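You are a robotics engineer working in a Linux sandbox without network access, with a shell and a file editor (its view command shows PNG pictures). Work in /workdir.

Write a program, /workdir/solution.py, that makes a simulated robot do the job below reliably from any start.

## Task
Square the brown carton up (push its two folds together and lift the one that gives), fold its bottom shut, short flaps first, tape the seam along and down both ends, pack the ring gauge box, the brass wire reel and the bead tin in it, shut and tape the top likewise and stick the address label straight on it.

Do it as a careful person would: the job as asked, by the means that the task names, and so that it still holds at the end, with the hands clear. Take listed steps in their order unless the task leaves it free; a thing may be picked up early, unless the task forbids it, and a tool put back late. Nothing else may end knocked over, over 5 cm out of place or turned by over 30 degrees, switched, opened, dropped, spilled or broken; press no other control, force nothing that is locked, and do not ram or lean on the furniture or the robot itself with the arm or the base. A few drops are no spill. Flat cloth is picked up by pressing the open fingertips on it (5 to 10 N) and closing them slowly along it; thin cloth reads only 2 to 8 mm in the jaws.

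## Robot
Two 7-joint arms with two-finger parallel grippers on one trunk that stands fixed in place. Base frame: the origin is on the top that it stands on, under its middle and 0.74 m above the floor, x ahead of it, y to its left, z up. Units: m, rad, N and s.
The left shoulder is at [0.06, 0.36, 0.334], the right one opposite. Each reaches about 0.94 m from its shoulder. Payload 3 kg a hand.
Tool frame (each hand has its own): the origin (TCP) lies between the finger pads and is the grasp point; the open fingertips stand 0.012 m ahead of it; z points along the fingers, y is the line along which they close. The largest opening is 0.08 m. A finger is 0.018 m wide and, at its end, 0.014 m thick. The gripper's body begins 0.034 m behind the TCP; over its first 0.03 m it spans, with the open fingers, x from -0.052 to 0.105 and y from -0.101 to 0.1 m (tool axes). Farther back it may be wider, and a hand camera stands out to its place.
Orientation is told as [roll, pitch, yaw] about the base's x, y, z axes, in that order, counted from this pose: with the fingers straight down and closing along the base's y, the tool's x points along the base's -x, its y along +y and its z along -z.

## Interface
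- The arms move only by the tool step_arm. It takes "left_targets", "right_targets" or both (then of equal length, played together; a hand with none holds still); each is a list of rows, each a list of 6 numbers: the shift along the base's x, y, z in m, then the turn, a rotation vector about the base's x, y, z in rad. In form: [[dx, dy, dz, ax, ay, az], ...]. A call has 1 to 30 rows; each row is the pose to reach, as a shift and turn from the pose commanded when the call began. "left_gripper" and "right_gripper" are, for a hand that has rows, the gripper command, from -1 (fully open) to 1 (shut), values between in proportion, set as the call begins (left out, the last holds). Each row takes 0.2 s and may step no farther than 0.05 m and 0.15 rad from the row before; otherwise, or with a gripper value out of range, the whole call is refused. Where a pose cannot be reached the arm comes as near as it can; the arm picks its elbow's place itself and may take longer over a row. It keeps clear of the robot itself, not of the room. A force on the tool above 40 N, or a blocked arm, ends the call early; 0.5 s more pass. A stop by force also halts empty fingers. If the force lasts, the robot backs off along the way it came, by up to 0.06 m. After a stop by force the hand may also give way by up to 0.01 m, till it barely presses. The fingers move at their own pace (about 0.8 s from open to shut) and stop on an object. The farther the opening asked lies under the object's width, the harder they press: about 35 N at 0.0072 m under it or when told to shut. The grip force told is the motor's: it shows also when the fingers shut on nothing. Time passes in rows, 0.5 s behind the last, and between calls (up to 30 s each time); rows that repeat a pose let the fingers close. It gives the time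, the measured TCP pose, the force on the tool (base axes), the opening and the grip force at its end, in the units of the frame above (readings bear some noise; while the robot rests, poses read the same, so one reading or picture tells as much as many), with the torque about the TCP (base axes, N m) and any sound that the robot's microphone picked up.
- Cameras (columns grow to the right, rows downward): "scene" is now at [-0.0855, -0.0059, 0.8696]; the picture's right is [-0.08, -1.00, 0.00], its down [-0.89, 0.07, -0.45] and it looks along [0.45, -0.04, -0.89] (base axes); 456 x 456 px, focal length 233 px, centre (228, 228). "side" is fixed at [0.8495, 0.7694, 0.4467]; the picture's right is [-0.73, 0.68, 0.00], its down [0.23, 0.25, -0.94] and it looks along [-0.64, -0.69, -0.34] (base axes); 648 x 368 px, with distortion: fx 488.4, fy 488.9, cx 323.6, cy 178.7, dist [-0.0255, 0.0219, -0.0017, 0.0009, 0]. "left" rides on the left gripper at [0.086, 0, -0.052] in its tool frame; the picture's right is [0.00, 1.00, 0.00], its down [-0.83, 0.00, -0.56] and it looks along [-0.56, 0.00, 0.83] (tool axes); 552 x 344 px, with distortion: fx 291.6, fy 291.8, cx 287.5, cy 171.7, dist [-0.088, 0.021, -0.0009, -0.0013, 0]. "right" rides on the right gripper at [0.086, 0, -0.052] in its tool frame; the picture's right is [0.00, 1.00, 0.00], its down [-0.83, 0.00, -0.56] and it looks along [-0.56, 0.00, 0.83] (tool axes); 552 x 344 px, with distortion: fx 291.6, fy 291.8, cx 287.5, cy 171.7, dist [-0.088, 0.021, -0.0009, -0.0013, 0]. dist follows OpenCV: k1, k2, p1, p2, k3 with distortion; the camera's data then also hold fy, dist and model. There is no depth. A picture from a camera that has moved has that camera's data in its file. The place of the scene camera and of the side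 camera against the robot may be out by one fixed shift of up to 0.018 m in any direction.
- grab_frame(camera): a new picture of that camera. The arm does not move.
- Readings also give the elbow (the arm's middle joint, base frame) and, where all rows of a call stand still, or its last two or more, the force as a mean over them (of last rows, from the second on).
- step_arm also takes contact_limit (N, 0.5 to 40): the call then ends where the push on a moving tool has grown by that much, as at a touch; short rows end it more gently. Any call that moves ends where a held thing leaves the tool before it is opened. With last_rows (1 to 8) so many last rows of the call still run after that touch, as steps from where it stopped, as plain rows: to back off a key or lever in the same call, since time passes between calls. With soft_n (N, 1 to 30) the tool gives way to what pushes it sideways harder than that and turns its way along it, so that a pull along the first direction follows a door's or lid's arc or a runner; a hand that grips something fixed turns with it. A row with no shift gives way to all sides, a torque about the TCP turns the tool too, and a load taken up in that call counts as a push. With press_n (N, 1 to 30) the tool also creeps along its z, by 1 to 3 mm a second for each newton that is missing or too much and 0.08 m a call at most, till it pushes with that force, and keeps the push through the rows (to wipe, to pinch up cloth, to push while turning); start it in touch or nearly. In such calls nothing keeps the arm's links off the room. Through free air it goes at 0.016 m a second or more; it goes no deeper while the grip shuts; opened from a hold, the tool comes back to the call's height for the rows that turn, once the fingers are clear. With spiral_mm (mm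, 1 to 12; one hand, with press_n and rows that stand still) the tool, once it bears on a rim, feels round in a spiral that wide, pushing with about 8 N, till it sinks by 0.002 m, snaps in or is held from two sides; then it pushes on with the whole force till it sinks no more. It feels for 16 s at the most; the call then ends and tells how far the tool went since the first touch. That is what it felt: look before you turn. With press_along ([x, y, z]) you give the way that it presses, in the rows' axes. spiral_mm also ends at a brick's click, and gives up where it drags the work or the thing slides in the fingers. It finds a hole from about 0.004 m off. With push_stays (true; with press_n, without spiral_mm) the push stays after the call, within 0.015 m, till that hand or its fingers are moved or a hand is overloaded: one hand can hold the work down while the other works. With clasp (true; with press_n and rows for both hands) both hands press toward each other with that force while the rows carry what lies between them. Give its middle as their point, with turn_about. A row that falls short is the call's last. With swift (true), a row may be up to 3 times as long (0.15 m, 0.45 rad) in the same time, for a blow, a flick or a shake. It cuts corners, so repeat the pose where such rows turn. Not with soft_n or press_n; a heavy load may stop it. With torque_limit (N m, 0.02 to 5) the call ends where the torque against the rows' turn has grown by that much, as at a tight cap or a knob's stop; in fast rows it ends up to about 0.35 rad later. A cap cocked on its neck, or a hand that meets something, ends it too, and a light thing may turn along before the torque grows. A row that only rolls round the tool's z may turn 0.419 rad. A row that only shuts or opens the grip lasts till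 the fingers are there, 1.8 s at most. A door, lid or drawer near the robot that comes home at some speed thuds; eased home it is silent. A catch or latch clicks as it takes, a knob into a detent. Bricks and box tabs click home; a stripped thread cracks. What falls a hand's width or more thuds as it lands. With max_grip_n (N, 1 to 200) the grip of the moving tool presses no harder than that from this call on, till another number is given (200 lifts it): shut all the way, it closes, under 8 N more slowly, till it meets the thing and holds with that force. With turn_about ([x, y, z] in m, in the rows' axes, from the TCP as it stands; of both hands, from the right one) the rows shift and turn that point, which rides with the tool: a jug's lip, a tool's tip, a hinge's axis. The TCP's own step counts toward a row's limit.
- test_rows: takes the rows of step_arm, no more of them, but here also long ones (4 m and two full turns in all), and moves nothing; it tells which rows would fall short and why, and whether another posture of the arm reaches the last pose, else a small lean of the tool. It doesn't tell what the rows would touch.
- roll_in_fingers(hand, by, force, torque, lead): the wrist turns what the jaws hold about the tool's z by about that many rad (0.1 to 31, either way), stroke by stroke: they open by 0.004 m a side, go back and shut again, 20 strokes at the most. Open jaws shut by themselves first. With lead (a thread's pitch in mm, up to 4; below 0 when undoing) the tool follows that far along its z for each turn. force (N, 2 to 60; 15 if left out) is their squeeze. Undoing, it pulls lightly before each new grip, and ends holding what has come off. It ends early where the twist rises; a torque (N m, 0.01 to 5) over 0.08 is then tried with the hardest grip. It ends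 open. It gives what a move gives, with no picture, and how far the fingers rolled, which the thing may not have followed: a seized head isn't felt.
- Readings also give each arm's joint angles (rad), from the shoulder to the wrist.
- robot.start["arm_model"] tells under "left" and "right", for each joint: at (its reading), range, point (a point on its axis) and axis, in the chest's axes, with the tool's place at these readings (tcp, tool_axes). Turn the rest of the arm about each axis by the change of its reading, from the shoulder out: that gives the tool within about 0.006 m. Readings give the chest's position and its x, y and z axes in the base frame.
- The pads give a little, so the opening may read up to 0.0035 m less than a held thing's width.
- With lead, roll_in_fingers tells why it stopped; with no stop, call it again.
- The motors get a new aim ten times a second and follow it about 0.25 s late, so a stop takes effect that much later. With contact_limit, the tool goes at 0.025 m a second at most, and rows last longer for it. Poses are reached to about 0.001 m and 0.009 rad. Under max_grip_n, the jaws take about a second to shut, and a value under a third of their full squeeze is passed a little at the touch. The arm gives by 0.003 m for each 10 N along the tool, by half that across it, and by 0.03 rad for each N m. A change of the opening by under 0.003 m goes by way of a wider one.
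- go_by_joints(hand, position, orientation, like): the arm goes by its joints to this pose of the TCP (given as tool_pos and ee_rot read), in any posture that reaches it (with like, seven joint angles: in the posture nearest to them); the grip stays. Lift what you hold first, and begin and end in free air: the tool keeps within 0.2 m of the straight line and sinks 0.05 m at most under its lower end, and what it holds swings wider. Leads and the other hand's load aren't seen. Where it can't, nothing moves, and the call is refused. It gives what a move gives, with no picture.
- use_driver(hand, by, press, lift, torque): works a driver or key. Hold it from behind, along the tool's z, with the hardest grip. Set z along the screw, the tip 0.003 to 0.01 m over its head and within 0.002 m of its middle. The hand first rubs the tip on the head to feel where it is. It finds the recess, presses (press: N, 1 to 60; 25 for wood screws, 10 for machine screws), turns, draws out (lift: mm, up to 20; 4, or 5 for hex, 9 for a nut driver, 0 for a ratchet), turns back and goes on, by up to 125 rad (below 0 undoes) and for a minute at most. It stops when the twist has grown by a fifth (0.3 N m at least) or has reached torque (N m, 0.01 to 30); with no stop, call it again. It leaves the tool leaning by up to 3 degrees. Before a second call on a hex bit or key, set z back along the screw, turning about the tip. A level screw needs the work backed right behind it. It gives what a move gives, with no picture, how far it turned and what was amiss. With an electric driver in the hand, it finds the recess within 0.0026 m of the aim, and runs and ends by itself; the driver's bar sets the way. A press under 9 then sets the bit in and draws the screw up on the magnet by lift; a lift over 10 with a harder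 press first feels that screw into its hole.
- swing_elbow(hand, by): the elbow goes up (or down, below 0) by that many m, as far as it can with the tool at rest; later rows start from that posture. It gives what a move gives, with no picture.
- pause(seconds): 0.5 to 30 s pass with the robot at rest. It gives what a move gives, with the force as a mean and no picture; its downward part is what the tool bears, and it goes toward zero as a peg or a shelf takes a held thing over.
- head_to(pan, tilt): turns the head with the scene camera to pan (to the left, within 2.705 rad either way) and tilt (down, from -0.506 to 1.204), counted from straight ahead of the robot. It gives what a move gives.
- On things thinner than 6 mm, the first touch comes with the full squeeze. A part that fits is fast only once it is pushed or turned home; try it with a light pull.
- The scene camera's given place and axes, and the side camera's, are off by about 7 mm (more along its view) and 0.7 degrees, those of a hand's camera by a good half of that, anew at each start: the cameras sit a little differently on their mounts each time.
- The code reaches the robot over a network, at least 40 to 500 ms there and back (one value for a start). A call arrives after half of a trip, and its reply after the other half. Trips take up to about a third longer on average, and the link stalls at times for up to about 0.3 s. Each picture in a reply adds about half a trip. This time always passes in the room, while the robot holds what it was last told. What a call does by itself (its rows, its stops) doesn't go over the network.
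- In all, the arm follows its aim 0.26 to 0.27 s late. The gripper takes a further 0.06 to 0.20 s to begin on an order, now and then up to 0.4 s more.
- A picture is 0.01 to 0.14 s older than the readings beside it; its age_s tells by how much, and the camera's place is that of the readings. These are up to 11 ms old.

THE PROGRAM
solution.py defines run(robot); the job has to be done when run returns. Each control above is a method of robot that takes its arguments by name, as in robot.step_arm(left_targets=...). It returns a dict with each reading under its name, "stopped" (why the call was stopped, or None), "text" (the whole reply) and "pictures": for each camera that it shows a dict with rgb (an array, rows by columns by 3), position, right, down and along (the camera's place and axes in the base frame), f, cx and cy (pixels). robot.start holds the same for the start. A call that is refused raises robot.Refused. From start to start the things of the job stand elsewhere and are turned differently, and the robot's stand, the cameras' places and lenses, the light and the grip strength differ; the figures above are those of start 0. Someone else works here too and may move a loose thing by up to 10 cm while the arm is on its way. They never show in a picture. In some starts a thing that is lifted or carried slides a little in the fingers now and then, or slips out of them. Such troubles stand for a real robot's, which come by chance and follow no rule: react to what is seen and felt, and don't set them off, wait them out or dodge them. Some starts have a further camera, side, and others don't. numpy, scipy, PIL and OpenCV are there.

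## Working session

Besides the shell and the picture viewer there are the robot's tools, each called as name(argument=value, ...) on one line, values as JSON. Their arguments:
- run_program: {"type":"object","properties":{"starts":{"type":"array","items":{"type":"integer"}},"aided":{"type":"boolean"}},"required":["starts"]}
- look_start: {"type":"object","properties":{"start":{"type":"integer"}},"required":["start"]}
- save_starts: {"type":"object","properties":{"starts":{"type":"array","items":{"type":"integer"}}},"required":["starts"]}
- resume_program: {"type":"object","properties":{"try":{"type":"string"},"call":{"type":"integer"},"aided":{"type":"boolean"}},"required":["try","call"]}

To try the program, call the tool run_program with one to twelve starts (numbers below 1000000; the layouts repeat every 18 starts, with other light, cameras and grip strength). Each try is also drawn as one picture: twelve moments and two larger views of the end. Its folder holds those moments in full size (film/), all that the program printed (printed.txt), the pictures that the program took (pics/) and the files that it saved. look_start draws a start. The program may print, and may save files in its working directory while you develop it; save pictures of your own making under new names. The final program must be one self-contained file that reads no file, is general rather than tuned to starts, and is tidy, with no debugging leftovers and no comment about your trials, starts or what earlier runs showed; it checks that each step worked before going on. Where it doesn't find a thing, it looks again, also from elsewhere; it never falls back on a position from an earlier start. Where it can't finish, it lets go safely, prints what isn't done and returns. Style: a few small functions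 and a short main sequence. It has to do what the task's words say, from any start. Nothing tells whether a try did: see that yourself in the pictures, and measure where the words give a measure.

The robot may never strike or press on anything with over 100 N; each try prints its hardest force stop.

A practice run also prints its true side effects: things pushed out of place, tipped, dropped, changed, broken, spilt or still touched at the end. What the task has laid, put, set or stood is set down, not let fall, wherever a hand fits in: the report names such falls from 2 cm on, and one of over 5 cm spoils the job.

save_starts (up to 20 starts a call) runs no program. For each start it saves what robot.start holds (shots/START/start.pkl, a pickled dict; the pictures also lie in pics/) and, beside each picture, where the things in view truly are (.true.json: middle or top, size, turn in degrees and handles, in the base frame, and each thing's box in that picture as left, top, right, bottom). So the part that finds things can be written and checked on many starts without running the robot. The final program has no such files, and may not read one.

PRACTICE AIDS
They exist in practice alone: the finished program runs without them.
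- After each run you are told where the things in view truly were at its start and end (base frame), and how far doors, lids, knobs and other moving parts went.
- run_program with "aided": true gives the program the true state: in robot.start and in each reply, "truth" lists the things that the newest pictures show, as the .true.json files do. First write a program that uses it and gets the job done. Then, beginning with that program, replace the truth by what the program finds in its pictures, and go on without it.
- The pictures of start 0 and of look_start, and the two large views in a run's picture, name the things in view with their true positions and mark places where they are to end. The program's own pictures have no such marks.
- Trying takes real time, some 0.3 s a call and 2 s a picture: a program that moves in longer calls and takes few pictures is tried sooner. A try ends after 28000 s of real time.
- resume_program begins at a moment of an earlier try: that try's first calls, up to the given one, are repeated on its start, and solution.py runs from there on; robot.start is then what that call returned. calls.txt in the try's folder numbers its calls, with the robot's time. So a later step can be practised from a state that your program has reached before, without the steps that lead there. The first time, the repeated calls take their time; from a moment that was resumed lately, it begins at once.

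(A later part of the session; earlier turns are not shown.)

```bash
cd /workdir; cat src/10_core.py
```

```text
"""Squares a flat carton up, shuts and tapes its bottom, packs it, shuts and tapes its top and labels it.

Poses are 4 x 4 matrices in the base frame; lengths are in m and angles in degrees.
"""
from collections import namedtuple
from contextlib import suppress
from itertools import product

import cv2
import numpy as np
from scipy.spatial.transform import Rotation

LONG, WIDE, WALL, FLAP, CARD, TAPE = 0.21, 0.15, 0.101, 0.075, 0.004, 0.048
FLAP_TIP = WALL / 2 + FLAP
UPSIDE_DOWN, UPRIGHT = FLAP + WALL + 0.001, CARD + WALL
SPLAY = -76
X, Y, Z = np.eye(3)
DOWN = np.diag([-1.0, 1.0, -1.0, 1.0])
SIDE = {'left': 1, 'right': -1}
SHOULDER = {'left': np.array([0.06, 0.36, 0.334]), 'right': np.array([0.06, -0.36, 0.334])}
ITEMS = {'ring gauge box': (0.085, 0.045, 0.03), 'brass wire reel': (0.05, 0.05, 0.026), 'bead tin': (0.047, 0.047, 0.028)}
OPEN = 0.08

# The stages of the carton. Lying on a long wall: how far its walls are opened.
# Standing: the height of its upper creases, and how far its front, back and short flaps are folded in.
Lying = namedtuple('Lying', 'shear taped', defaults=[False])
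Standing = namedtuple('Standing', 'rim front back short taped', defaults=[False])
FLAT = Lying(2)


class Trouble(Exception):
    """A step did not work."""


def require(condition, message):
    if not condition:
        raise Trouble(message)


# ---------------------------------------------------------------- geometry

def sin(angle):
    return np.sin(np.radians(angle))


def cos(angle):
    return np.cos(np.radians(angle))


def at(x=0.0, y=0.0, z=0.0):
    pose = np.eye(4)
    pose[:3, 3] = x, y, z
    return pose


def spin(vector):
    """The turn by a rotation vector given in degrees."""
    pose = np.eye(4)
    pose[:3, :3] = Rotation.from_rotvec(np.radians(vector)).as_matrix()
    return pose


def rx(angle):
    return spin(angle * X)


def ry(angle):
    return spin(angle * Y)


def rz(angle):
    return spin(angle * Z)


def inv(pose):
    return np.linalg.inv(pose)


def place(pose):
    return pose[:3, 3]


def heading(pose):
    return np.degrees(np.arctan2(pose[1, 0], pose[0, 0]))


def apart(a, b):
    """Distance and angle between two poses."""
    turn = Rotation.from_matrix(a[:3, :3].T @ b[:3, :3]).magnitude()
    return np.linalg.norm(place(a) - place(b)), np.degrees(turn)


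def tool(x=0.0, y=0.0, z=0.0, roll=0, pitch=0, yaw=0):
    """Fingers down, twisted by yaw, then leaned with the wrist toward +x (pitch) and toward -y (roll)."""
    return at(x, y, z) @ rx(roll) @ ry(pitch) @ rz(yaw) @ DOWN


def raised(pose, height):
    return at(z=height) @ pose


def backed(pose, distance):
    return pose @ at(z=-distance)


def bearing(hand, pose):
    x, y, _ = place(pose) - SHOULDER[hand]
    return np.degrees(np.arctan2(y, x))


def eased(hand, pose, distance, height):
    """The pose, raised and shifted toward the middle of that arm's reach, or out from between the two arms."""
    x, y, _ = place(pose)
    if x < 0.2 and -0.27 < y * SIDE[hand] < 0 < height:
        return at(min(0.26 - x, 2 * height), 0, height) @ pose
    angle = bearing(hand, pose)
    distance *= np.interp(np.linalg.norm((place(pose) - SHOULDER[hand])[:2]), [0.4, 0.5], [1, -1])
    return at(distance * cos(angle), distance * sin(angle), height) @ pose


def touching(point, normal, turn, opening=0.0):
    """The tool pose, turned as given, whose fingertips touch a plane at that point."""
    side = np.clip(-6 * turn[:3, :3].T @ normal, -1, 1)
    return at(*point) @ turn @ at(-0.009 * side[0], -(0.014 + opening / 2) * side[1], -0.012)


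def unwound(hand, pose):
    """Place, lean and twist of a tool pose; the twist is counted within the range of that hand's wrist."""
    axis = np.cross(-Z, pose[:3, 2])
    lean = axis / max(np.linalg.norm(axis), 1e-9) * np.degrees(np.arccos(np.clip(-pose[2, 2], -1, 1)))
    middle = bearing(hand, backed(pose, 0.2)) - 70 * SIDE[hand]
    twist = (heading(spin(-lean) @ pose @ DOWN) - middle + 180) % 360 - 180 + middle
    return np.r_[place(pose), lean, twist]


def wound(vector):
    return at(*vector[:3]) @ spin(vector[3:6]) @ rz(vector[6]) @ DOWN


def around(hand, start, end):
    """The waypoints after the start that lead to the end, round that arm's base where the way is long."""
    if start is None or end is None or abs(bearing(hand, end) - bearing(hand, start)) < 70:
        return [end]
    half = at(*SHOULDER[hand]) @ rz((bearing(hand, end) - bearing(hand, start)) / 2) @ at(*-SHOULDER[hand])
    middle = wound((unwound(hand, half @ start) + unwound(hand, inv(half) @ end)) / 2)
    return around(hand, start, middle) + around(hand, middle, end)


def clearance(pose, opening, obstacles):
    """How near the hand and its wrist come to boxes, each given by frame, size and rounding."""
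    fingers = [(x, side * (opening / 2 + y), z, 0) for x in (-0.009, 0.009) for side in (1, -1)
               for y, z in ((0, 0.012), (0.014, 0.012), (0.025, -0.01))]
    body = [(x, y, z, 0) for x in (-0.025, 0.025) for y in np.linspace(-0.1, 0.1, 5) for z in (-0.034, -0.067, -0.1)]
    others = [(-0.053, 0, -0.046, 0), (0.096, 0, -0.045, 0), (0.11, 0, -0.066, 0), (0, 0, -0.17, 0.055), (0, 0, -0.24, 0.06)]
    balls = np.array(fingers + body + others)
    points = np.c_[balls[:, :3], np.ones(len(balls))]
    gaps = []
    for frame, size, rounding in obstacles:
        outside = np.abs(points @ (inv(frame) @ pose).T)[:, :3] - np.divide(size, 2)
        gaps.append(np.linalg.norm(np.maximum(outside, 0), axis=1) + np.minimum(outside.max(axis=1), 0) - balls[:, 3] - rounding)
    return np.min(gaps)


def ease(hand, pose):
    """How well a pose suits the arm: its wrist should keep away from its shoulder and the head's post, and not twist far."""
    flange = place(backed(pose, 0.207))
    away = flange - SHOULDER[hand]
    level = away * [1, 1, 0] - pose[:3, 2] * (away[:2] @ pose[:2, 2])
    wrist = flange - 0.088 * level / np.linalg.norm(level)
    room = 0.3 * min(np.linalg.norm(wrist - SHOULDER[hand]), 0.27) + min(np.hypot(wrist[0] + 0.025, wrist[1]), 0.105)
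    twist = abs(unwound(hand, pose)[6] - bearing(hand, at(*flange)) + 20 * SIDE[hand])
    return room - twist / 5e4 - max(twist - 120, 0) / 1e3


# ---------------------------------------------------------------- the robot

FIXED_PARTS = [(at(), (0, 0, 0.03), 0.05), (at(-0.03, 0, 0.095), (0.19, 0.04, 0.018), 0.006), (at(-0.025, 0, 0.25), (0.05, 0, 0.5), 0.022)]
FIXED_PARTS += [(at(x, 0.36 * side, z), size, radius) for side in SIDE.values() for x, z, size, radius in
                ((0.02, 0.03, (0.08, 0, 0.06), 0.068), (0.06, 0.2, (0, 0, 0.3), 0.102), (0.06, 0.334, (0, 0.11, 0), 0.093))]
PARKED = {hand: tool(0.45, 0.517 * side, 0.33, yaw=22 * side) for hand, side in SIDE.items()}

# Joint angles from which each job keeps clear of the joints' limits and of the other arm,
# with the carton's front turned away from the robot and turned toward it.
POSTURES = {
    'park': ([-0.44, -0.38, 0.06, 2.48, 0.02, 1.05, -0.02], [-0.44, -0.38, 0.06, 2.48, 0.02, 1.05, -0.02]),
    'left fold': ([-0.1, -0.2, 0.0, 2.8, 0.1, 1.0, -0.4], [-0.1, 0.1, -0.1, 2.5, 0.1, 0.4, -0.3]),
    'right fold': ([0.8, -0.1, 0.3, 2.7, 0.0, 0.6, -0.3], [0.6, 0.3, 0.1, 2.1, -0.1, 0.7, -0.7]),
    'upper flap': ([0.5, 1.0, 0.1, 1.2, 0.9, 2.1, -0.85], [0.4, 0.1, 0.7, 2.4, -1.4, 0.8, 0.5]),
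    'front flap': ([-0.4, 1.2, 1.1, 1.4, -0.4, 2.2, -2.3], [1.5, -1.1, -1.0, 2.8, -1.3, 0.9, 1.0]),
    'splaying': ([0.7, -0.4, -0.1, 2.8, 0.0, 0.9, -2.8], [2.0, -0.9, -1.4, 2.4, -1.1, 1.1, 0.9]),
    'picking': ([0.3, -0.2, 0.1, 2.4, 0.3, 1.7, 0.3], [0.6, 0.4, 0.4, 1.8, 0.6, 1.6, 0.8]),
    'short flaps': ([1.0, 0.1, 0.2, 2.3, -0.2, 0.8, 1.6], [-0.2, 1.0, 1.2, 1.6, -0.9, 1.3, -1.6]),
    'back flap': ([0.7, -0.35, 0.7, 2.6, 0.6, 0.8, -0.4], [-0.5, 0.7, 1.3, 2.2, -0.8, 0.8, 0.0]),
    'gun out': ([-1.2, 0.55, 1.1, 2.0, -0.5, 1.4, -0.3], [-1.3, 0.6, 1.2, 2.0, -0.5, 1.2, 0.8]),
    'taping': ([-1.6, 0.9, 1.8, 2.0, -0.7, 1.9, -2.5], [-1.7, 0.8, 1.6, 2.3, -2.4, 0.0, 1.7]),
    'beside the gun': ([0.1, -0.5, 1.3, 2.5, 0.6, 0.9, 0.9], [-0.5, 0.9, 1.3, 2.1, -1.0, 1.1, -1.5]),
    'gun back': ([0, 0.3, -0.3, 1.9, 0, 1.4, -0.8], [-1.2, -0.3, 0.9, 2.2, 0.5, 1.3, 0.6]),
    'left end': ([-0.5, 1.3, 0.7, 1.6, 0.2, 2.3, -0.7], [-1.4, -0.8, 1.5, 2.7, 2.2, 1.3, -3.4]),
    'right end': ([0.5, 1.3, 0.0, 1.2, 1.1, 2.5, -0.8], [-0.8, 0.5, 1.6, 2.7, -2.2, 1.0, 1.1]),
}


class Rig:
    """The robot, moved by absolute poses; left and right name the hands that work at these ends of the carton."""

    def __init__(self, robot):
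        self.robot = robot
        self.state = robot.start
        self.correction = dict.fromkeys(SIDE, np.eye(4))
        self.left, self.right = SIDE
        self.stages = [FLAT]
        self.things = {}
        self.homes = {}
        self.last_place = None
        self.held = {}
        self.taken = {}
        self.packed = set()

    def either(self, away, facing):
        """The one value or the other, as the carton's front is turned away from the robot or faces it."""
        return away if self.left == 'left' else facing

    def call(self, control, **arguments):
        self.state = getattr(self.robot, control)(**arguments)

    def pose(self, hand):
        turn = Rotation.from_euler('xyz', self.state[hand + '_ee_rot']).as_rotvec()
        return at(*self.state[hand + '_tool_pos']) @ spin(np.degrees(turn)) @ DOWN

    def force(self, hand):
        return np.array(self.state[hand + '_contact_force'])

    def opening(self, hand):
        return self.state[hand + '_opening']

    def aim(self, hand):
        """The commanded pose: the measured one without what the arm gives under its load."""
        pose, force = self.pose(hand), self.force(hand)
        give = 0.00015 * (force + pose[:3, 2] * (force @ pose[:3, 2]))
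        return at(*(place(pose) - give)) @ spin(-1.7 * np.array(self.state[hand + '_torque'])) @ at(*-place(pose)) @ pose

    def rows(self, paths, step, swing):
        """One call's rows toward the waypoints; those that it reaches are taken off the paths."""
        start = {hand: self.aim(hand) for hand in paths}
        last = {hand: unwound(hand, start[hand]) for hand in paths}
        rows = {hand: [] for hand in paths}
        count = 0
        while all(paths.values()):
            way = {hand: 0 * last[hand] if path[0] is None else unwound(hand, path[0]) - last[hand]
                   for hand, path in paths.items()}
            parts = 1 + int(max(max(np.linalg.norm(w[:3]) / step, (np.linalg.norm(w[3:6]) + abs(w[6])) / swing)
                                for w in way.values()))
            for _ in range(parts):
                ahead = {hand: wound(last[hand] + way[hand] / parts) for hand in paths}
                if count == 30 or any(apart(ahead[hand], start[hand])[1] > 160 for hand in paths):
                    return rows, last
                count += 1
                for hand in paths:
                    last[hand] = last[hand] + way[hand] / parts
                    turn = Rotation.from_matrix(ahead[hand][:3, :3] @ start[hand][:3, :3].T).as_rotvec()
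                    rows[hand].append(np.r_[place(ahead[hand]) - place(start[hand]), turn].tolist())
            for path in paths.values():
                path.pop(0)
        return rows, last

    def follow(self, paths, grip=None, step=0.04, swing=7.5, **options):
        """Moves the hands through their waypoints (None holds still for a row); False if a touch ended it."""
        longest = max(map(len, paths.values()))
        paths = {hand: [*path] + [None] * (longest - len(path)) for hand, path in paths.items()}
        if grip is not None:
            openings = grip if isinstance(grip, dict) else dict.fromkeys(paths, grip)
            options.update({hand + '_gripper': 1 - 2 * opening / OPEN for hand, opening in openings.items()})
        while all(paths.values()):
            rows, ends = self.rows(paths, step, swing)
            self.call('step_arm', **{hand + '_targets': rows[hand] for hand in rows}, **options)
            if self.state['stopped']:
                for hand in paths:
                    if 'left the tool' in self.state['stopped'] and f'{hand} hand' in self.state['stopped']:
                        self.held.pop(hand, None)
                require('as was asked' in self.state['stopped'], 'a move was ' + self.state['stopped'])
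                return False
            for hand in paths:
                distance, angle = apart(self.pose(hand), wound(ends[hand]))
                require('press_n' in options or (distance < 0.012 and angle < 5), f'the {hand} hand fell short')
        return True

    def move(self, left, right, **options):
        return self.follow({self.left: left, self.right: right}, **options)

    def go(self, hand, *path, **options):
        path = [pose for start, end in zip([self.pose(hand), *path], path) for pose in around(hand, start, end)]
        return self.follow({hand: path}, **options)

    def grip(self, hand, opening, **options):
        self.go(hand, *[None] * 5, grip=opening, **options)
        return self.opening(hand)

    def press(self, hand, force):
        """Presses down, and keeps pressing until that hand is moved."""
        height = self.pose(hand)[2, 3]
        self.go(hand, *[None] * 8, press_n=force, press_along=[0, 0, -1], push_stays=True)
        require(self.pose(hand)[2, 3] > height - 0.025, f'the {hand} hand finds nothing to press on')

    def posture(self, hand, pose, purpose):
        """Goes to a pose nearby in the arm's posture for that purpose, in stages if need be."""
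        joints = self.either(*POSTURES[purpose])
        angles = Rotation.from_matrix((pose @ DOWN)[:3, :3]).as_euler('xyz')
        start = np.array(self.state[hand + '_joint angles'])
        for part in (1, 0.3, 0.5, 0.75, 1):
            try:
                self.call('go_by_joints', hand=hand, position=place(pose).tolist(), orientation=angles.tolist(),
                          like=(start + part * (joints - start)).tolist())
            except self.robot.Refused:
                continue
            if part == 1:
                return
        self.go(hand, pose)

    def park(self, *hands):
        with suppress(Trouble):
            self.follow({hand: around(hand, self.pose(hand), PARKED[hand]) for hand in hands}, grip=OPEN)
        for hand in hands:
            if np.abs(np.subtract(self.state[hand + '_joint angles'], POSTURES['park'][0])).max() > 0.25:
                self.posture(hand, PARKED[hand], 'park')

    def view(self, hand):
        return View(self.robot.grab_frame(camera=hand)['pictures'][hand], self.correction[hand])
```

```bash
cd /workdir; cat src/20_sight.py src/25_things.py
```

```text
# ---------------------------------------------------------------- sight
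# A thing is found by laying a model of its edges and colours over the pictures of the hand cameras.

CAMERA = at(0.086, 0, -0.052) @ ry(-34.2) @ rz(90)

# Ranges of log(red / green), log(green / blue) and log(green), counted from the table's colour.
COLOURS = {
    'wood': ((-0.06, 0.05), (-0.06, 0.2), (-0.45, 0.3)),
    'card': ((0.015, 0.22), (-0.18, 0.2), (-1.8, -0.15)),
    'tape': ((0.12, 0.6), (0.06, 1.2), (-1.5, 0.1)),
    'red': ((0.5, 3), (-0.7, -0.1), (-3, 0)),
    'teal': ((-3, -0.3), (-0.65, -0.3), (-1.5, 0.5)),
    'yellow': ((-0.1, 0.15), (0.15, 2), (-0.6, 0.5)),
    'cream': ((-0.16, 0), (-0.32, 0.05), (-0.6, 0.4)),
    'white': ((-0.25, -0.05), (-0.6, -0.3), (-0.1, 1)),
    'grey': ((-0.28, -0.08), (-0.6, -0.3), (-0.75, -0.1)),
    'dark': ((-0.4, -0.03), (-0.8, -0.25), (-4, -0.55)),
}


def viewpoint(target, distance, roll=0, pitch=0, yaw=0):
    """The tool pose whose camera looks at the target from that far, leaned and twisted as in tool()."""
    return tool(*target, roll, pitch, yaw) @ at(z=-distance) @ rz(90) @ inv(CAMERA)


class View:
    """An undistorted picture, with its camera's pose, its colours and its edges."""

    def __init__(self, picture, correction):
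        self.pose = np.eye(4)
        self.pose[:3] = np.column_stack([picture[key] for key in ('right', 'down', 'along', 'position')])
        self.pose = self.pose @ correction
        self.lens = np.array([[picture['f'], 0, picture['cx']], [0, picture.get('fy', picture['f']), picture['cy']], [0, 0, 1]])
        rgb = cv2.undistort(picture['rgb'], self.lens, np.array(picture.get('dist', [0.0] * 5)))
        rgb = cv2.GaussianBlur(rgb.astype(np.float32), (0, 0), 0.8)
        tone = np.log(rgb + 6) @ np.float32([[1, 0, 0], [-1, 1, 1], [0, -1, 0]])
        warm = tone[(cv2.inRange(tone, (0, 0.33, 0), (0.3, 0.85, 9)) > 0) & (rgb[..., 0] < 245)]
        require(len(warm) > 500, 'the table is not in the picture')
        wooden = warm @ [-1, 1, 0.5]
        table = np.median(warm[wooden > np.percentile(wooden, 60)], axis=0)
        self.tone = tone - table
        mixed = rgb @ np.float32([[2, 0, 0], [-2, 2, 1], [0, -2, 0]]) / np.exp(table[2])
        slope = cv2.Sobel(mixed, -1, 1, 0) + 1j * cv2.Sobel(mixed, -1, 0, 1)
        size = np.sqrt((np.abs(slope) ** 2).sum(axis=2)) + 1e-6
        twice = (slope ** 2).sum(axis=2) / size / (1.4 * cv2.GaussianBlur(size, (0, 0), 2.5) + 0.2)
        self.maps = {('edges', 0): np.dstack([twice.real, twice.imag]).astype(np.float32)}

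    def map(self, name, blur):
        if (name, 0) not in self.maps:
            low, high = np.float32(COLOURS[name]).T
            inside = np.minimum(self.tone - low, high - self.tone) / np.float32([0.04, 0.08, 0.2])
            self.maps[name, 0] = np.clip(0.5 + inside, 0, 1).prod(axis=2)
        if (name, blur) not in self.maps:
            self.maps[name, blur] = cv2.GaussianBlur(self.maps[name, 0], (0, 0), blur)
        return self.maps[name, blur]

    def pixels(self, poses, points):
        seen = np.float32(self.lens @ inv(self.pose)[:3] @ poses) @ np.float32(np.c_[points, np.ones(len(points))].T)
        depth = np.maximum(seen[:, 2], 0.01)
        return seen[:, 0] / depth, seen[:, 1] / depth

    def tones(self, pose, points):
        return cv2.remap(self.tone, *self.pixels(pose[None], np.array(points)), cv2.INTER_LINEAR)[0]

    def match(self, poses, part, blur):
        """For each pose, how much of a model's part the picture shows, from 0 to 1."""
        name, _, points = part
        u, v = self.pixels(poses, points[:, :3])
        found = cv2.remap(self.map(name, blur), u, v, cv2.INTER_LINEAR)
        if name == 'edges':
            du, dv = np.subtract(self.pixels(poses, points[:, :3] + 0.003 * points[:, 3:]), (u, v))
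            found = (found[..., 0] * (dv * dv - du * du) - found[..., 1] * 2 * du * dv) / (du * du + dv * dv + 1e-9)
        return found.mean(axis=1)


def rectangle(length, width, frame=np.eye(4)):
    return [place(frame @ at(x * length / 2, y * width / 2)) for x, y in ((1, 1), (-1, 1), (-1, -1), (1, -1), (1, 1))]


def circle(radius, frame=np.eye(4)):
    return [place(frame @ rz(angle) @ at(radius)) for angle in range(0, 361, 15)]


def edges(*lines, spacing=0.012, weight=1.5):
    """The part of a model that is made of edges along these polylines."""
    points = []
    for start, end in (pair for line in lines for pair in zip(np.array(line), np.array(line)[1:])):
        length = np.linalg.norm(end - start)
        count = max(1, round(length / spacing))
        points += [np.r_[start + (end - start) * (k + 0.5) / count, (end - start) / length] for k in range(count)]
    return 'edges', weight, np.array(points)


def patch(colour, *outlines, sizes=(0.3, 0.6, 0.85), weight=1.0):
    """The part of a model that has this colour: its outlines, shrunk or grown to these sizes."""
    rings = [np.mean(line[1:], axis=0) * (1 - size) + size * np.array(line) for line in outlines for size in sizes]
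    around = sum(np.linalg.norm(np.diff(ring, axis=0), axis=1).sum() for ring in rings)
    return colour, weight, edges(*rings, spacing=around / 80)[2]


def fit(views, model, guess, reach, tries=20000):
    """The pose within reach (x, y, z, turn, shear) of the guess that suits the views best, and how well (up to 1)."""
    def poses(steps):
        x, y, z, turn, shear = steps.T
        none = 0 * x
        moves = [[cos(turn + shear), -sin(turn), none, x], [sin(turn + shear), cos(turn), none, y],
                 [none, none, none + 1, z], [none, none, none, none + 1]]
        return guess @ middle @ np.moveaxis(moves, 2, 0) @ inv(middle)

    points = np.vstack([part[2][:, :3] for part in model])
    middle, radius = at(*points.mean(axis=0)), np.hypot(*points.std(axis=0)[:2])
    pixel = np.linalg.norm(place(guess @ middle) - place(views[0].pose)) / views[0].lens[0, 0]
    stride = pixel * np.array([1, 1, 1, 57 / radius, 57 / radius])
    random, reach = np.random.default_rng(0), np.array(reach)
    steps = random.uniform(-1, 1, (tries, 5)) * reach
    for blur, kept in zip(np.geomspace(min(9, radius / pixel / 4), 0.7, 11), (200, 150, 100, 70, 50, 30, 20, 10, 5, 3, 1)):
        trial = poses(steps)
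        scores = sum(part[1] * view.match(trial, part, round(blur, 1)) for part in model for view in views)
        best = steps[np.argsort(-scores)[:kept]]
        noise = random.normal(size=(800, 5)) * random.uniform(0.1, 1, (800, 1)) * stride * blur ** 1.3
        steps = np.clip(np.r_[best, best[random.integers(kept, size=800)] + noise], -reach, reach)
    return poses(best)[0], scores.max() / len(views) / sum(max(part[1], 0) for part in model)


BOARD = at(0.099, 0, 0.003) @ ry(60)


def finger_model():
    """The dark pads of the open fingers, in the camera's frame."""
    pad = [(0, 0.0375, 0.0066), (0.009, 0.0387, 0.0093), (0.009, 0.0492, 0.0095), (0.009, 0.0493, -0.0055),
           (-0.009, 0.0486, -0.0054), (-0.009, 0.0404, -0.0052)]
    pads = [[place(inv(CAMERA) @ at(x, side * y, z)) for x, y, z in pad + pad[:1]] for side in (1, -1)]
    return [edges(*[line[:-1] for line in pads], spacing=0.002), patch('dark', *pads, weight=0.3), patch('white', *pads, weight=-0.3)]


def edge_model():
    def line(x):
        return [(x, -0.4, 0), (x, 0.4, 0)]
    return [edges(line(0)), ('wood', 0.5, edges(line(-0.008), line(-0.03))[2]),
            ('wood', -1, edges(line(0.008), line(0.03))[2])]


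def lying_model(shear, taped):
    back = WALL / 2 + CARD if taped else FLAP_TIP
    folds = [(y + up * WIDE * cos(shear), 1.5 * CARD + up * WIDE * sin(shear))
             for y, up in ((-LONG / 2, 0), (-LONG / 2, 1), (LONG / 2, 1), (LONG / 2, 0))][:3 + (shear > 50)]
    front, rear, *creases = [[(x, *fold) for fold in folds] for x in (FLAP_TIP, -back, WALL / 2, -WALL / 2)]
    outline = front + rear[::-1] + front[:1]
    walls = [[front[k], front[k + 1], rear[k + 1], rear[k], front[k]] for k in range(len(folds) - 1)]
    inner = edges(*[line[1:3] for line in creases], *zip(front[1:-1], rear[1:-1]), weight=0.7)
    return [edges(outline), inner, patch('card', *walls, sizes=(0.3, 0.6, 0.8, 0.93))]


def standing_model(rim, front, back, short, taped):
    x, y = WIDE / 2 + CARD / 2, LONG / 2 + CARD / 2
    corners = edges(*[[(a * x, b * y, 0), (a * x, b * y, rim)] for a in (1, -1) for b in (1, -1)], weight=0.5)
    faces = [rectangle(FLAP, LONG - CARD, rz(turn) @ at(x, 0, rim) @ ry(-90 - angle) @ at(FLAP / 2))
             for turn, angle in ((0, front), (180, back))]
    if front == back == 90:
        top, strip = at(z=rim + 0.001), TAPE * taped
        seam = [[place(top @ at(a * strip / 2, b * LONG / 2)) for b in (1, -1)] for a in (1, -1)]
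        beside = [rectangle(0.045, LONG, top @ at(side * 0.051)) for side in (1, -1)]
        return [edges(rectangle(WIDE + 0.002, LONG, top)), edges(*seam, weight=1), corners, patch('card', *beside, weight=0.7)]
    if short < 80:
        faces += [rectangle(FLAP, WIDE - CARD, rz(turn) @ at(y, 0, rim - CARD) @ ry(-90 - short) @ at(FLAP / 2)) for turn in (90, -90)]
    return [edges(*[face[3:] for face in faces]), corners, patch('card', *faces[1:], sizes=(0.5, 0.9), weight=0.7)]


def gun_model():
    roll, handle = at(0.105, -0.0534, 0.027), rectangle(0.129, 0.021, at(0.229, -0.026, 0.014))
    return [edges(circle(0.054, roll), circle(0.037, roll), handle, spacing=0.008), patch('red', circle(0.037, roll), weight=0.5),
            patch('red', handle), patch('tape', circle(0.045, roll), sizes=(1,), weight=0.5)]


def tray_model():
    outline = rectangle(0.18, 0.18)
    return [edges(outline), patch('grey', outline, sizes=(0.75, 0.85)), patch('wood', outline, sizes=(1.2,), weight=0.3)]


def item_model(name):
    length, width, height = ITEMS[name]
    top = at(z=height / 2)
    if name == 'ring gauge box':
        outline = rectangle(length, width, top)
        return [edges(outline, spacing=0.005), patch('yellow', outline, weight=0.5), patch('grey', outline, weight=-0.7),
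                patch('card', outline, weight=-0.5), patch('wood', outline, sizes=(1.25,), weight=-0.3)]
    outline = circle(width / 2, top)
    if name == 'bead tin':
        return [edges(outline), patch('teal', outline)]
    return [edges(outline, circle(0.0155, top)), patch('cream', outline, sizes=(0.45,), weight=0.5),
            patch('dark', outline, sizes=(0.85,), weight=0.5)]


def leaflet_model():
    """The lower half of its sloping board, with the drawings there."""
    half, rim = [np.array(rectangle(0.16 + grown, 0.42 + grown, BOARD @ at(-0.08)))[[1, 0, 3, 2]] for grown in (0, -0.024)]
    drawings = [rectangle(0.05, 0.07, BOARD @ at(-x, y)) for x, y in ((0.05, -0.1), (0.06, 0.1), (0.135, -0.15), (0.135, -0.05))]
    return [edges(half), ('white', 1, edges(rim)[2]), patch('white', *drawings, weight=-1.2), patch('wood', *drawings, weight=-0.5)]


def label_model(in_feeder):
    outline = rectangle(0.114, 0.076, at(z=0.002))
    feeder = rectangle(0.108, 0.118, at(-0.03))[:4]
    label = [edges(outline, spacing=0.006), patch('white', outline, sizes=(0.5, 0.93))]
    return label + [edges(feeder, weight=1), patch('dark', feeder, sizes=(0.85,), weight=0.5)] * in_feeder


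# Each thing's model, and the height of its frame above the table.
MODELS = {
    'flat carton': (lying_model(*FLAT), 0),
    'shut carton': (standing_model(UPRIGHT, 90, 90, 90, True), 0),
    'leaflet': (leaflet_model(), 0),
    'tape gun': (gun_model(), 0.029),
    'address label': (label_model(True), 0.075),
    'tray': (tray_model(), 0.012),
    **{name: (item_model(name), 0.004 + ITEMS[name][2] / 2) for name in ITEMS},
}
FOUND = 0.4


def middle_of(name):
    return at(*np.vstack([part[2][:, :2] for part in MODELS[name][0]]).mean(axis=0))


def over(target, distance, hand):
    """A viewpoint above the target, leaned where the target lies near the robot."""
    pitch = np.interp(target[0], [0, 0.2, 0.36, 0.55], [35, 10, 10, -20])
    return viewpoint(target, distance, pitch=pitch, roll=-10 * SIDE[hand] * (abs(target[1]) > 0.45))


def best_place(view, name):
    """Where in the whole view a thing is most likely, and how well it fits there."""
    model, height = MODELS[name]
    target = place(view.pose @ at(z=(height - view.pose[2, 3]) / view.pose[2, 2]))
    return fit([view], model, at(*target) @ inv(middle_of(name)), (0.25, 0.38, 0, 180, 0))


def search(rig, hand, name):
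    """Looks for a thing from one place after another, keeping away from the other hand."""
    other = place(rig.pose('left' if hand == 'right' else 'right'))
    for x, y in ((0.45, 0.3), (0.25, 0.15), (0.1, 0.1), (0.15, 0.55), (0.5, 0.6), (0.3, -0.1)):
        lookout = over((x, y * SIDE[hand], 0), 0.45, hand)
        if np.linalg.norm((place(lookout) - other)[:2]) < 0.3:
            continue
        rig.go(hand, lookout)
        pose, score = best_place(rig.view(hand), name)
        if score > FOUND + 0.05:
            rig.things[name] = pose
            return pose
    raise Trouble(f'the {name} is not to be seen')


def glance(rig, view, name, reach=0.13):
    """Brings the known place of a thing up to date; False if the view does not show it near there."""
    model, middle = MODELS[name][0], middle_of(name)
    pose, score = fit([view], model, rig.things[name], (reach, reach, 0, 700 * reach, 0))
    turned, better = fit([view], model, pose @ middle @ rz(180) @ inv(middle), (0.04, 0.04, 0, 10, 0), 3000)
    if score > FOUND:
        rig.things[name] = turned if better > score else pose
    return score > FOUND


def find_items(rig, view):
    """Finds the things that are still to be packed, on the tray or near it."""
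    for name in set(ITEMS) - rig.packed:
        rig.things[name] = at(*place(rig.things['tray'])[:2], MODELS[name][1])
        if not glance(rig, view, name, 0.18):
            del rig.things[name]


def look_at(rig, hand, name, distance):
    """Looks at a thing from above; searches for it if it is not where it was."""
    for _ in range(2):
        if name in rig.things:
            rig.go(hand, over(place(rig.things[name] @ middle_of(name)), distance, hand), grip=OPEN)
            if glance(rig, rig.view(hand), name):
                return rig.things[name]
        search(rig, hand, name)
    return rig.things[name]


def stays(rig, hand, name):
    """Whether a thing is still where it was seen, now that the hand is near; brings its place up to date."""
    before = rig.things[name]
    after, score = fit([rig.view(hand)], MODELS[name][0], before, (0.05, 0.05, 0, 25, 0), 6000)
    if score > 0.2 and np.linalg.norm(place((after - before) @ middle_of(name))) < 0.012:
        rig.things[name] = after
    return rig.things[name] is after


def close_in(rig, hand, name, distance, way, opening):
    """Looks at a thing and goes the way toward it, again if it has been moved meanwhile; gives its place."""
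    for _ in range(4):
        path = way(look_at(rig, hand, name, distance))
        rig.go(hand, *path, grip=opening)
        if stays(rig, hand, name):
            return rig.things[name]
        rig.go(hand, path[0])
    raise Trouble(f'the {name} is not where it seemed to be')


def recognise(rig, views, stages, reach=0.12):
    """Which of these stages the carton is in, if any; brings its frame up to date."""
    fits = {stage: fit(views, (lying_model if isinstance(stage, Lying) else standing_model)(*stage), rig.box,
                       (reach, reach, 0, 300 * reach, 8), 6000) for stage in stages}
    stage = max(fits, key=lambda stage: fits[stage][1])
    box, score = fits[stage]
    if score > FOUND:
        rig.box = at(*place(box)) @ rz(heading(box @ rz(90)) - 90)
        return stage


def look_at_carton(rig, roll=32):
    """Looks at the carton from both its ends; gives which of the stages that it may have reached it is in."""
    for distance, pitch in ((0.36, 20), (0.4, 8), (0.42, 30)):
        middle = place(rig.box) + 0.125 * Z
        pitch = rig.either(pitch, -pitch)
        rig.follow({hand: [viewpoint(middle, distance, roll=2 - roll * side, pitch=pitch + 5 * side)] for hand, side in SIDE.items()}, grip=OPEN)
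        rig.views = {hand: rig.view(hand) for hand in SIDE}
        stage = recognise(rig, list(rig.views.values()), rig.stages)
        if stage:
            rig.stages = [stage]
            return stage
    raise Trouble('the carton is not as it should be')


def survey(rig):
    """Sets the hand cameras right by the fingers in their pictures, and finds the things and the table's edge."""
    rig.follow({hand: [viewpoint((0.22, 0.27 * side, 0), 0.5, pitch=15)] for hand, side in SIDE.items()}, grip=OPEN)
    for hand in SIDE:
        view = rig.view(hand)
        fingers, _ = fit([view], finger_model(), view.pose, (0.01, 0.012, 0.018, 1.2, 0), 3000)
        rig.correction[hand] = rig.correction[hand] @ inv(fingers) @ view.pose
    views = [rig.view(hand) for hand in SIDE]
    for name in ('flat carton', 'tape gun', 'address label', 'tray'):
        pose, score = max((best_place(view, name) for view in views), key=lambda found: found[1])
        if score > FOUND:
            rig.things[name] = pose
    rig.views = views
```

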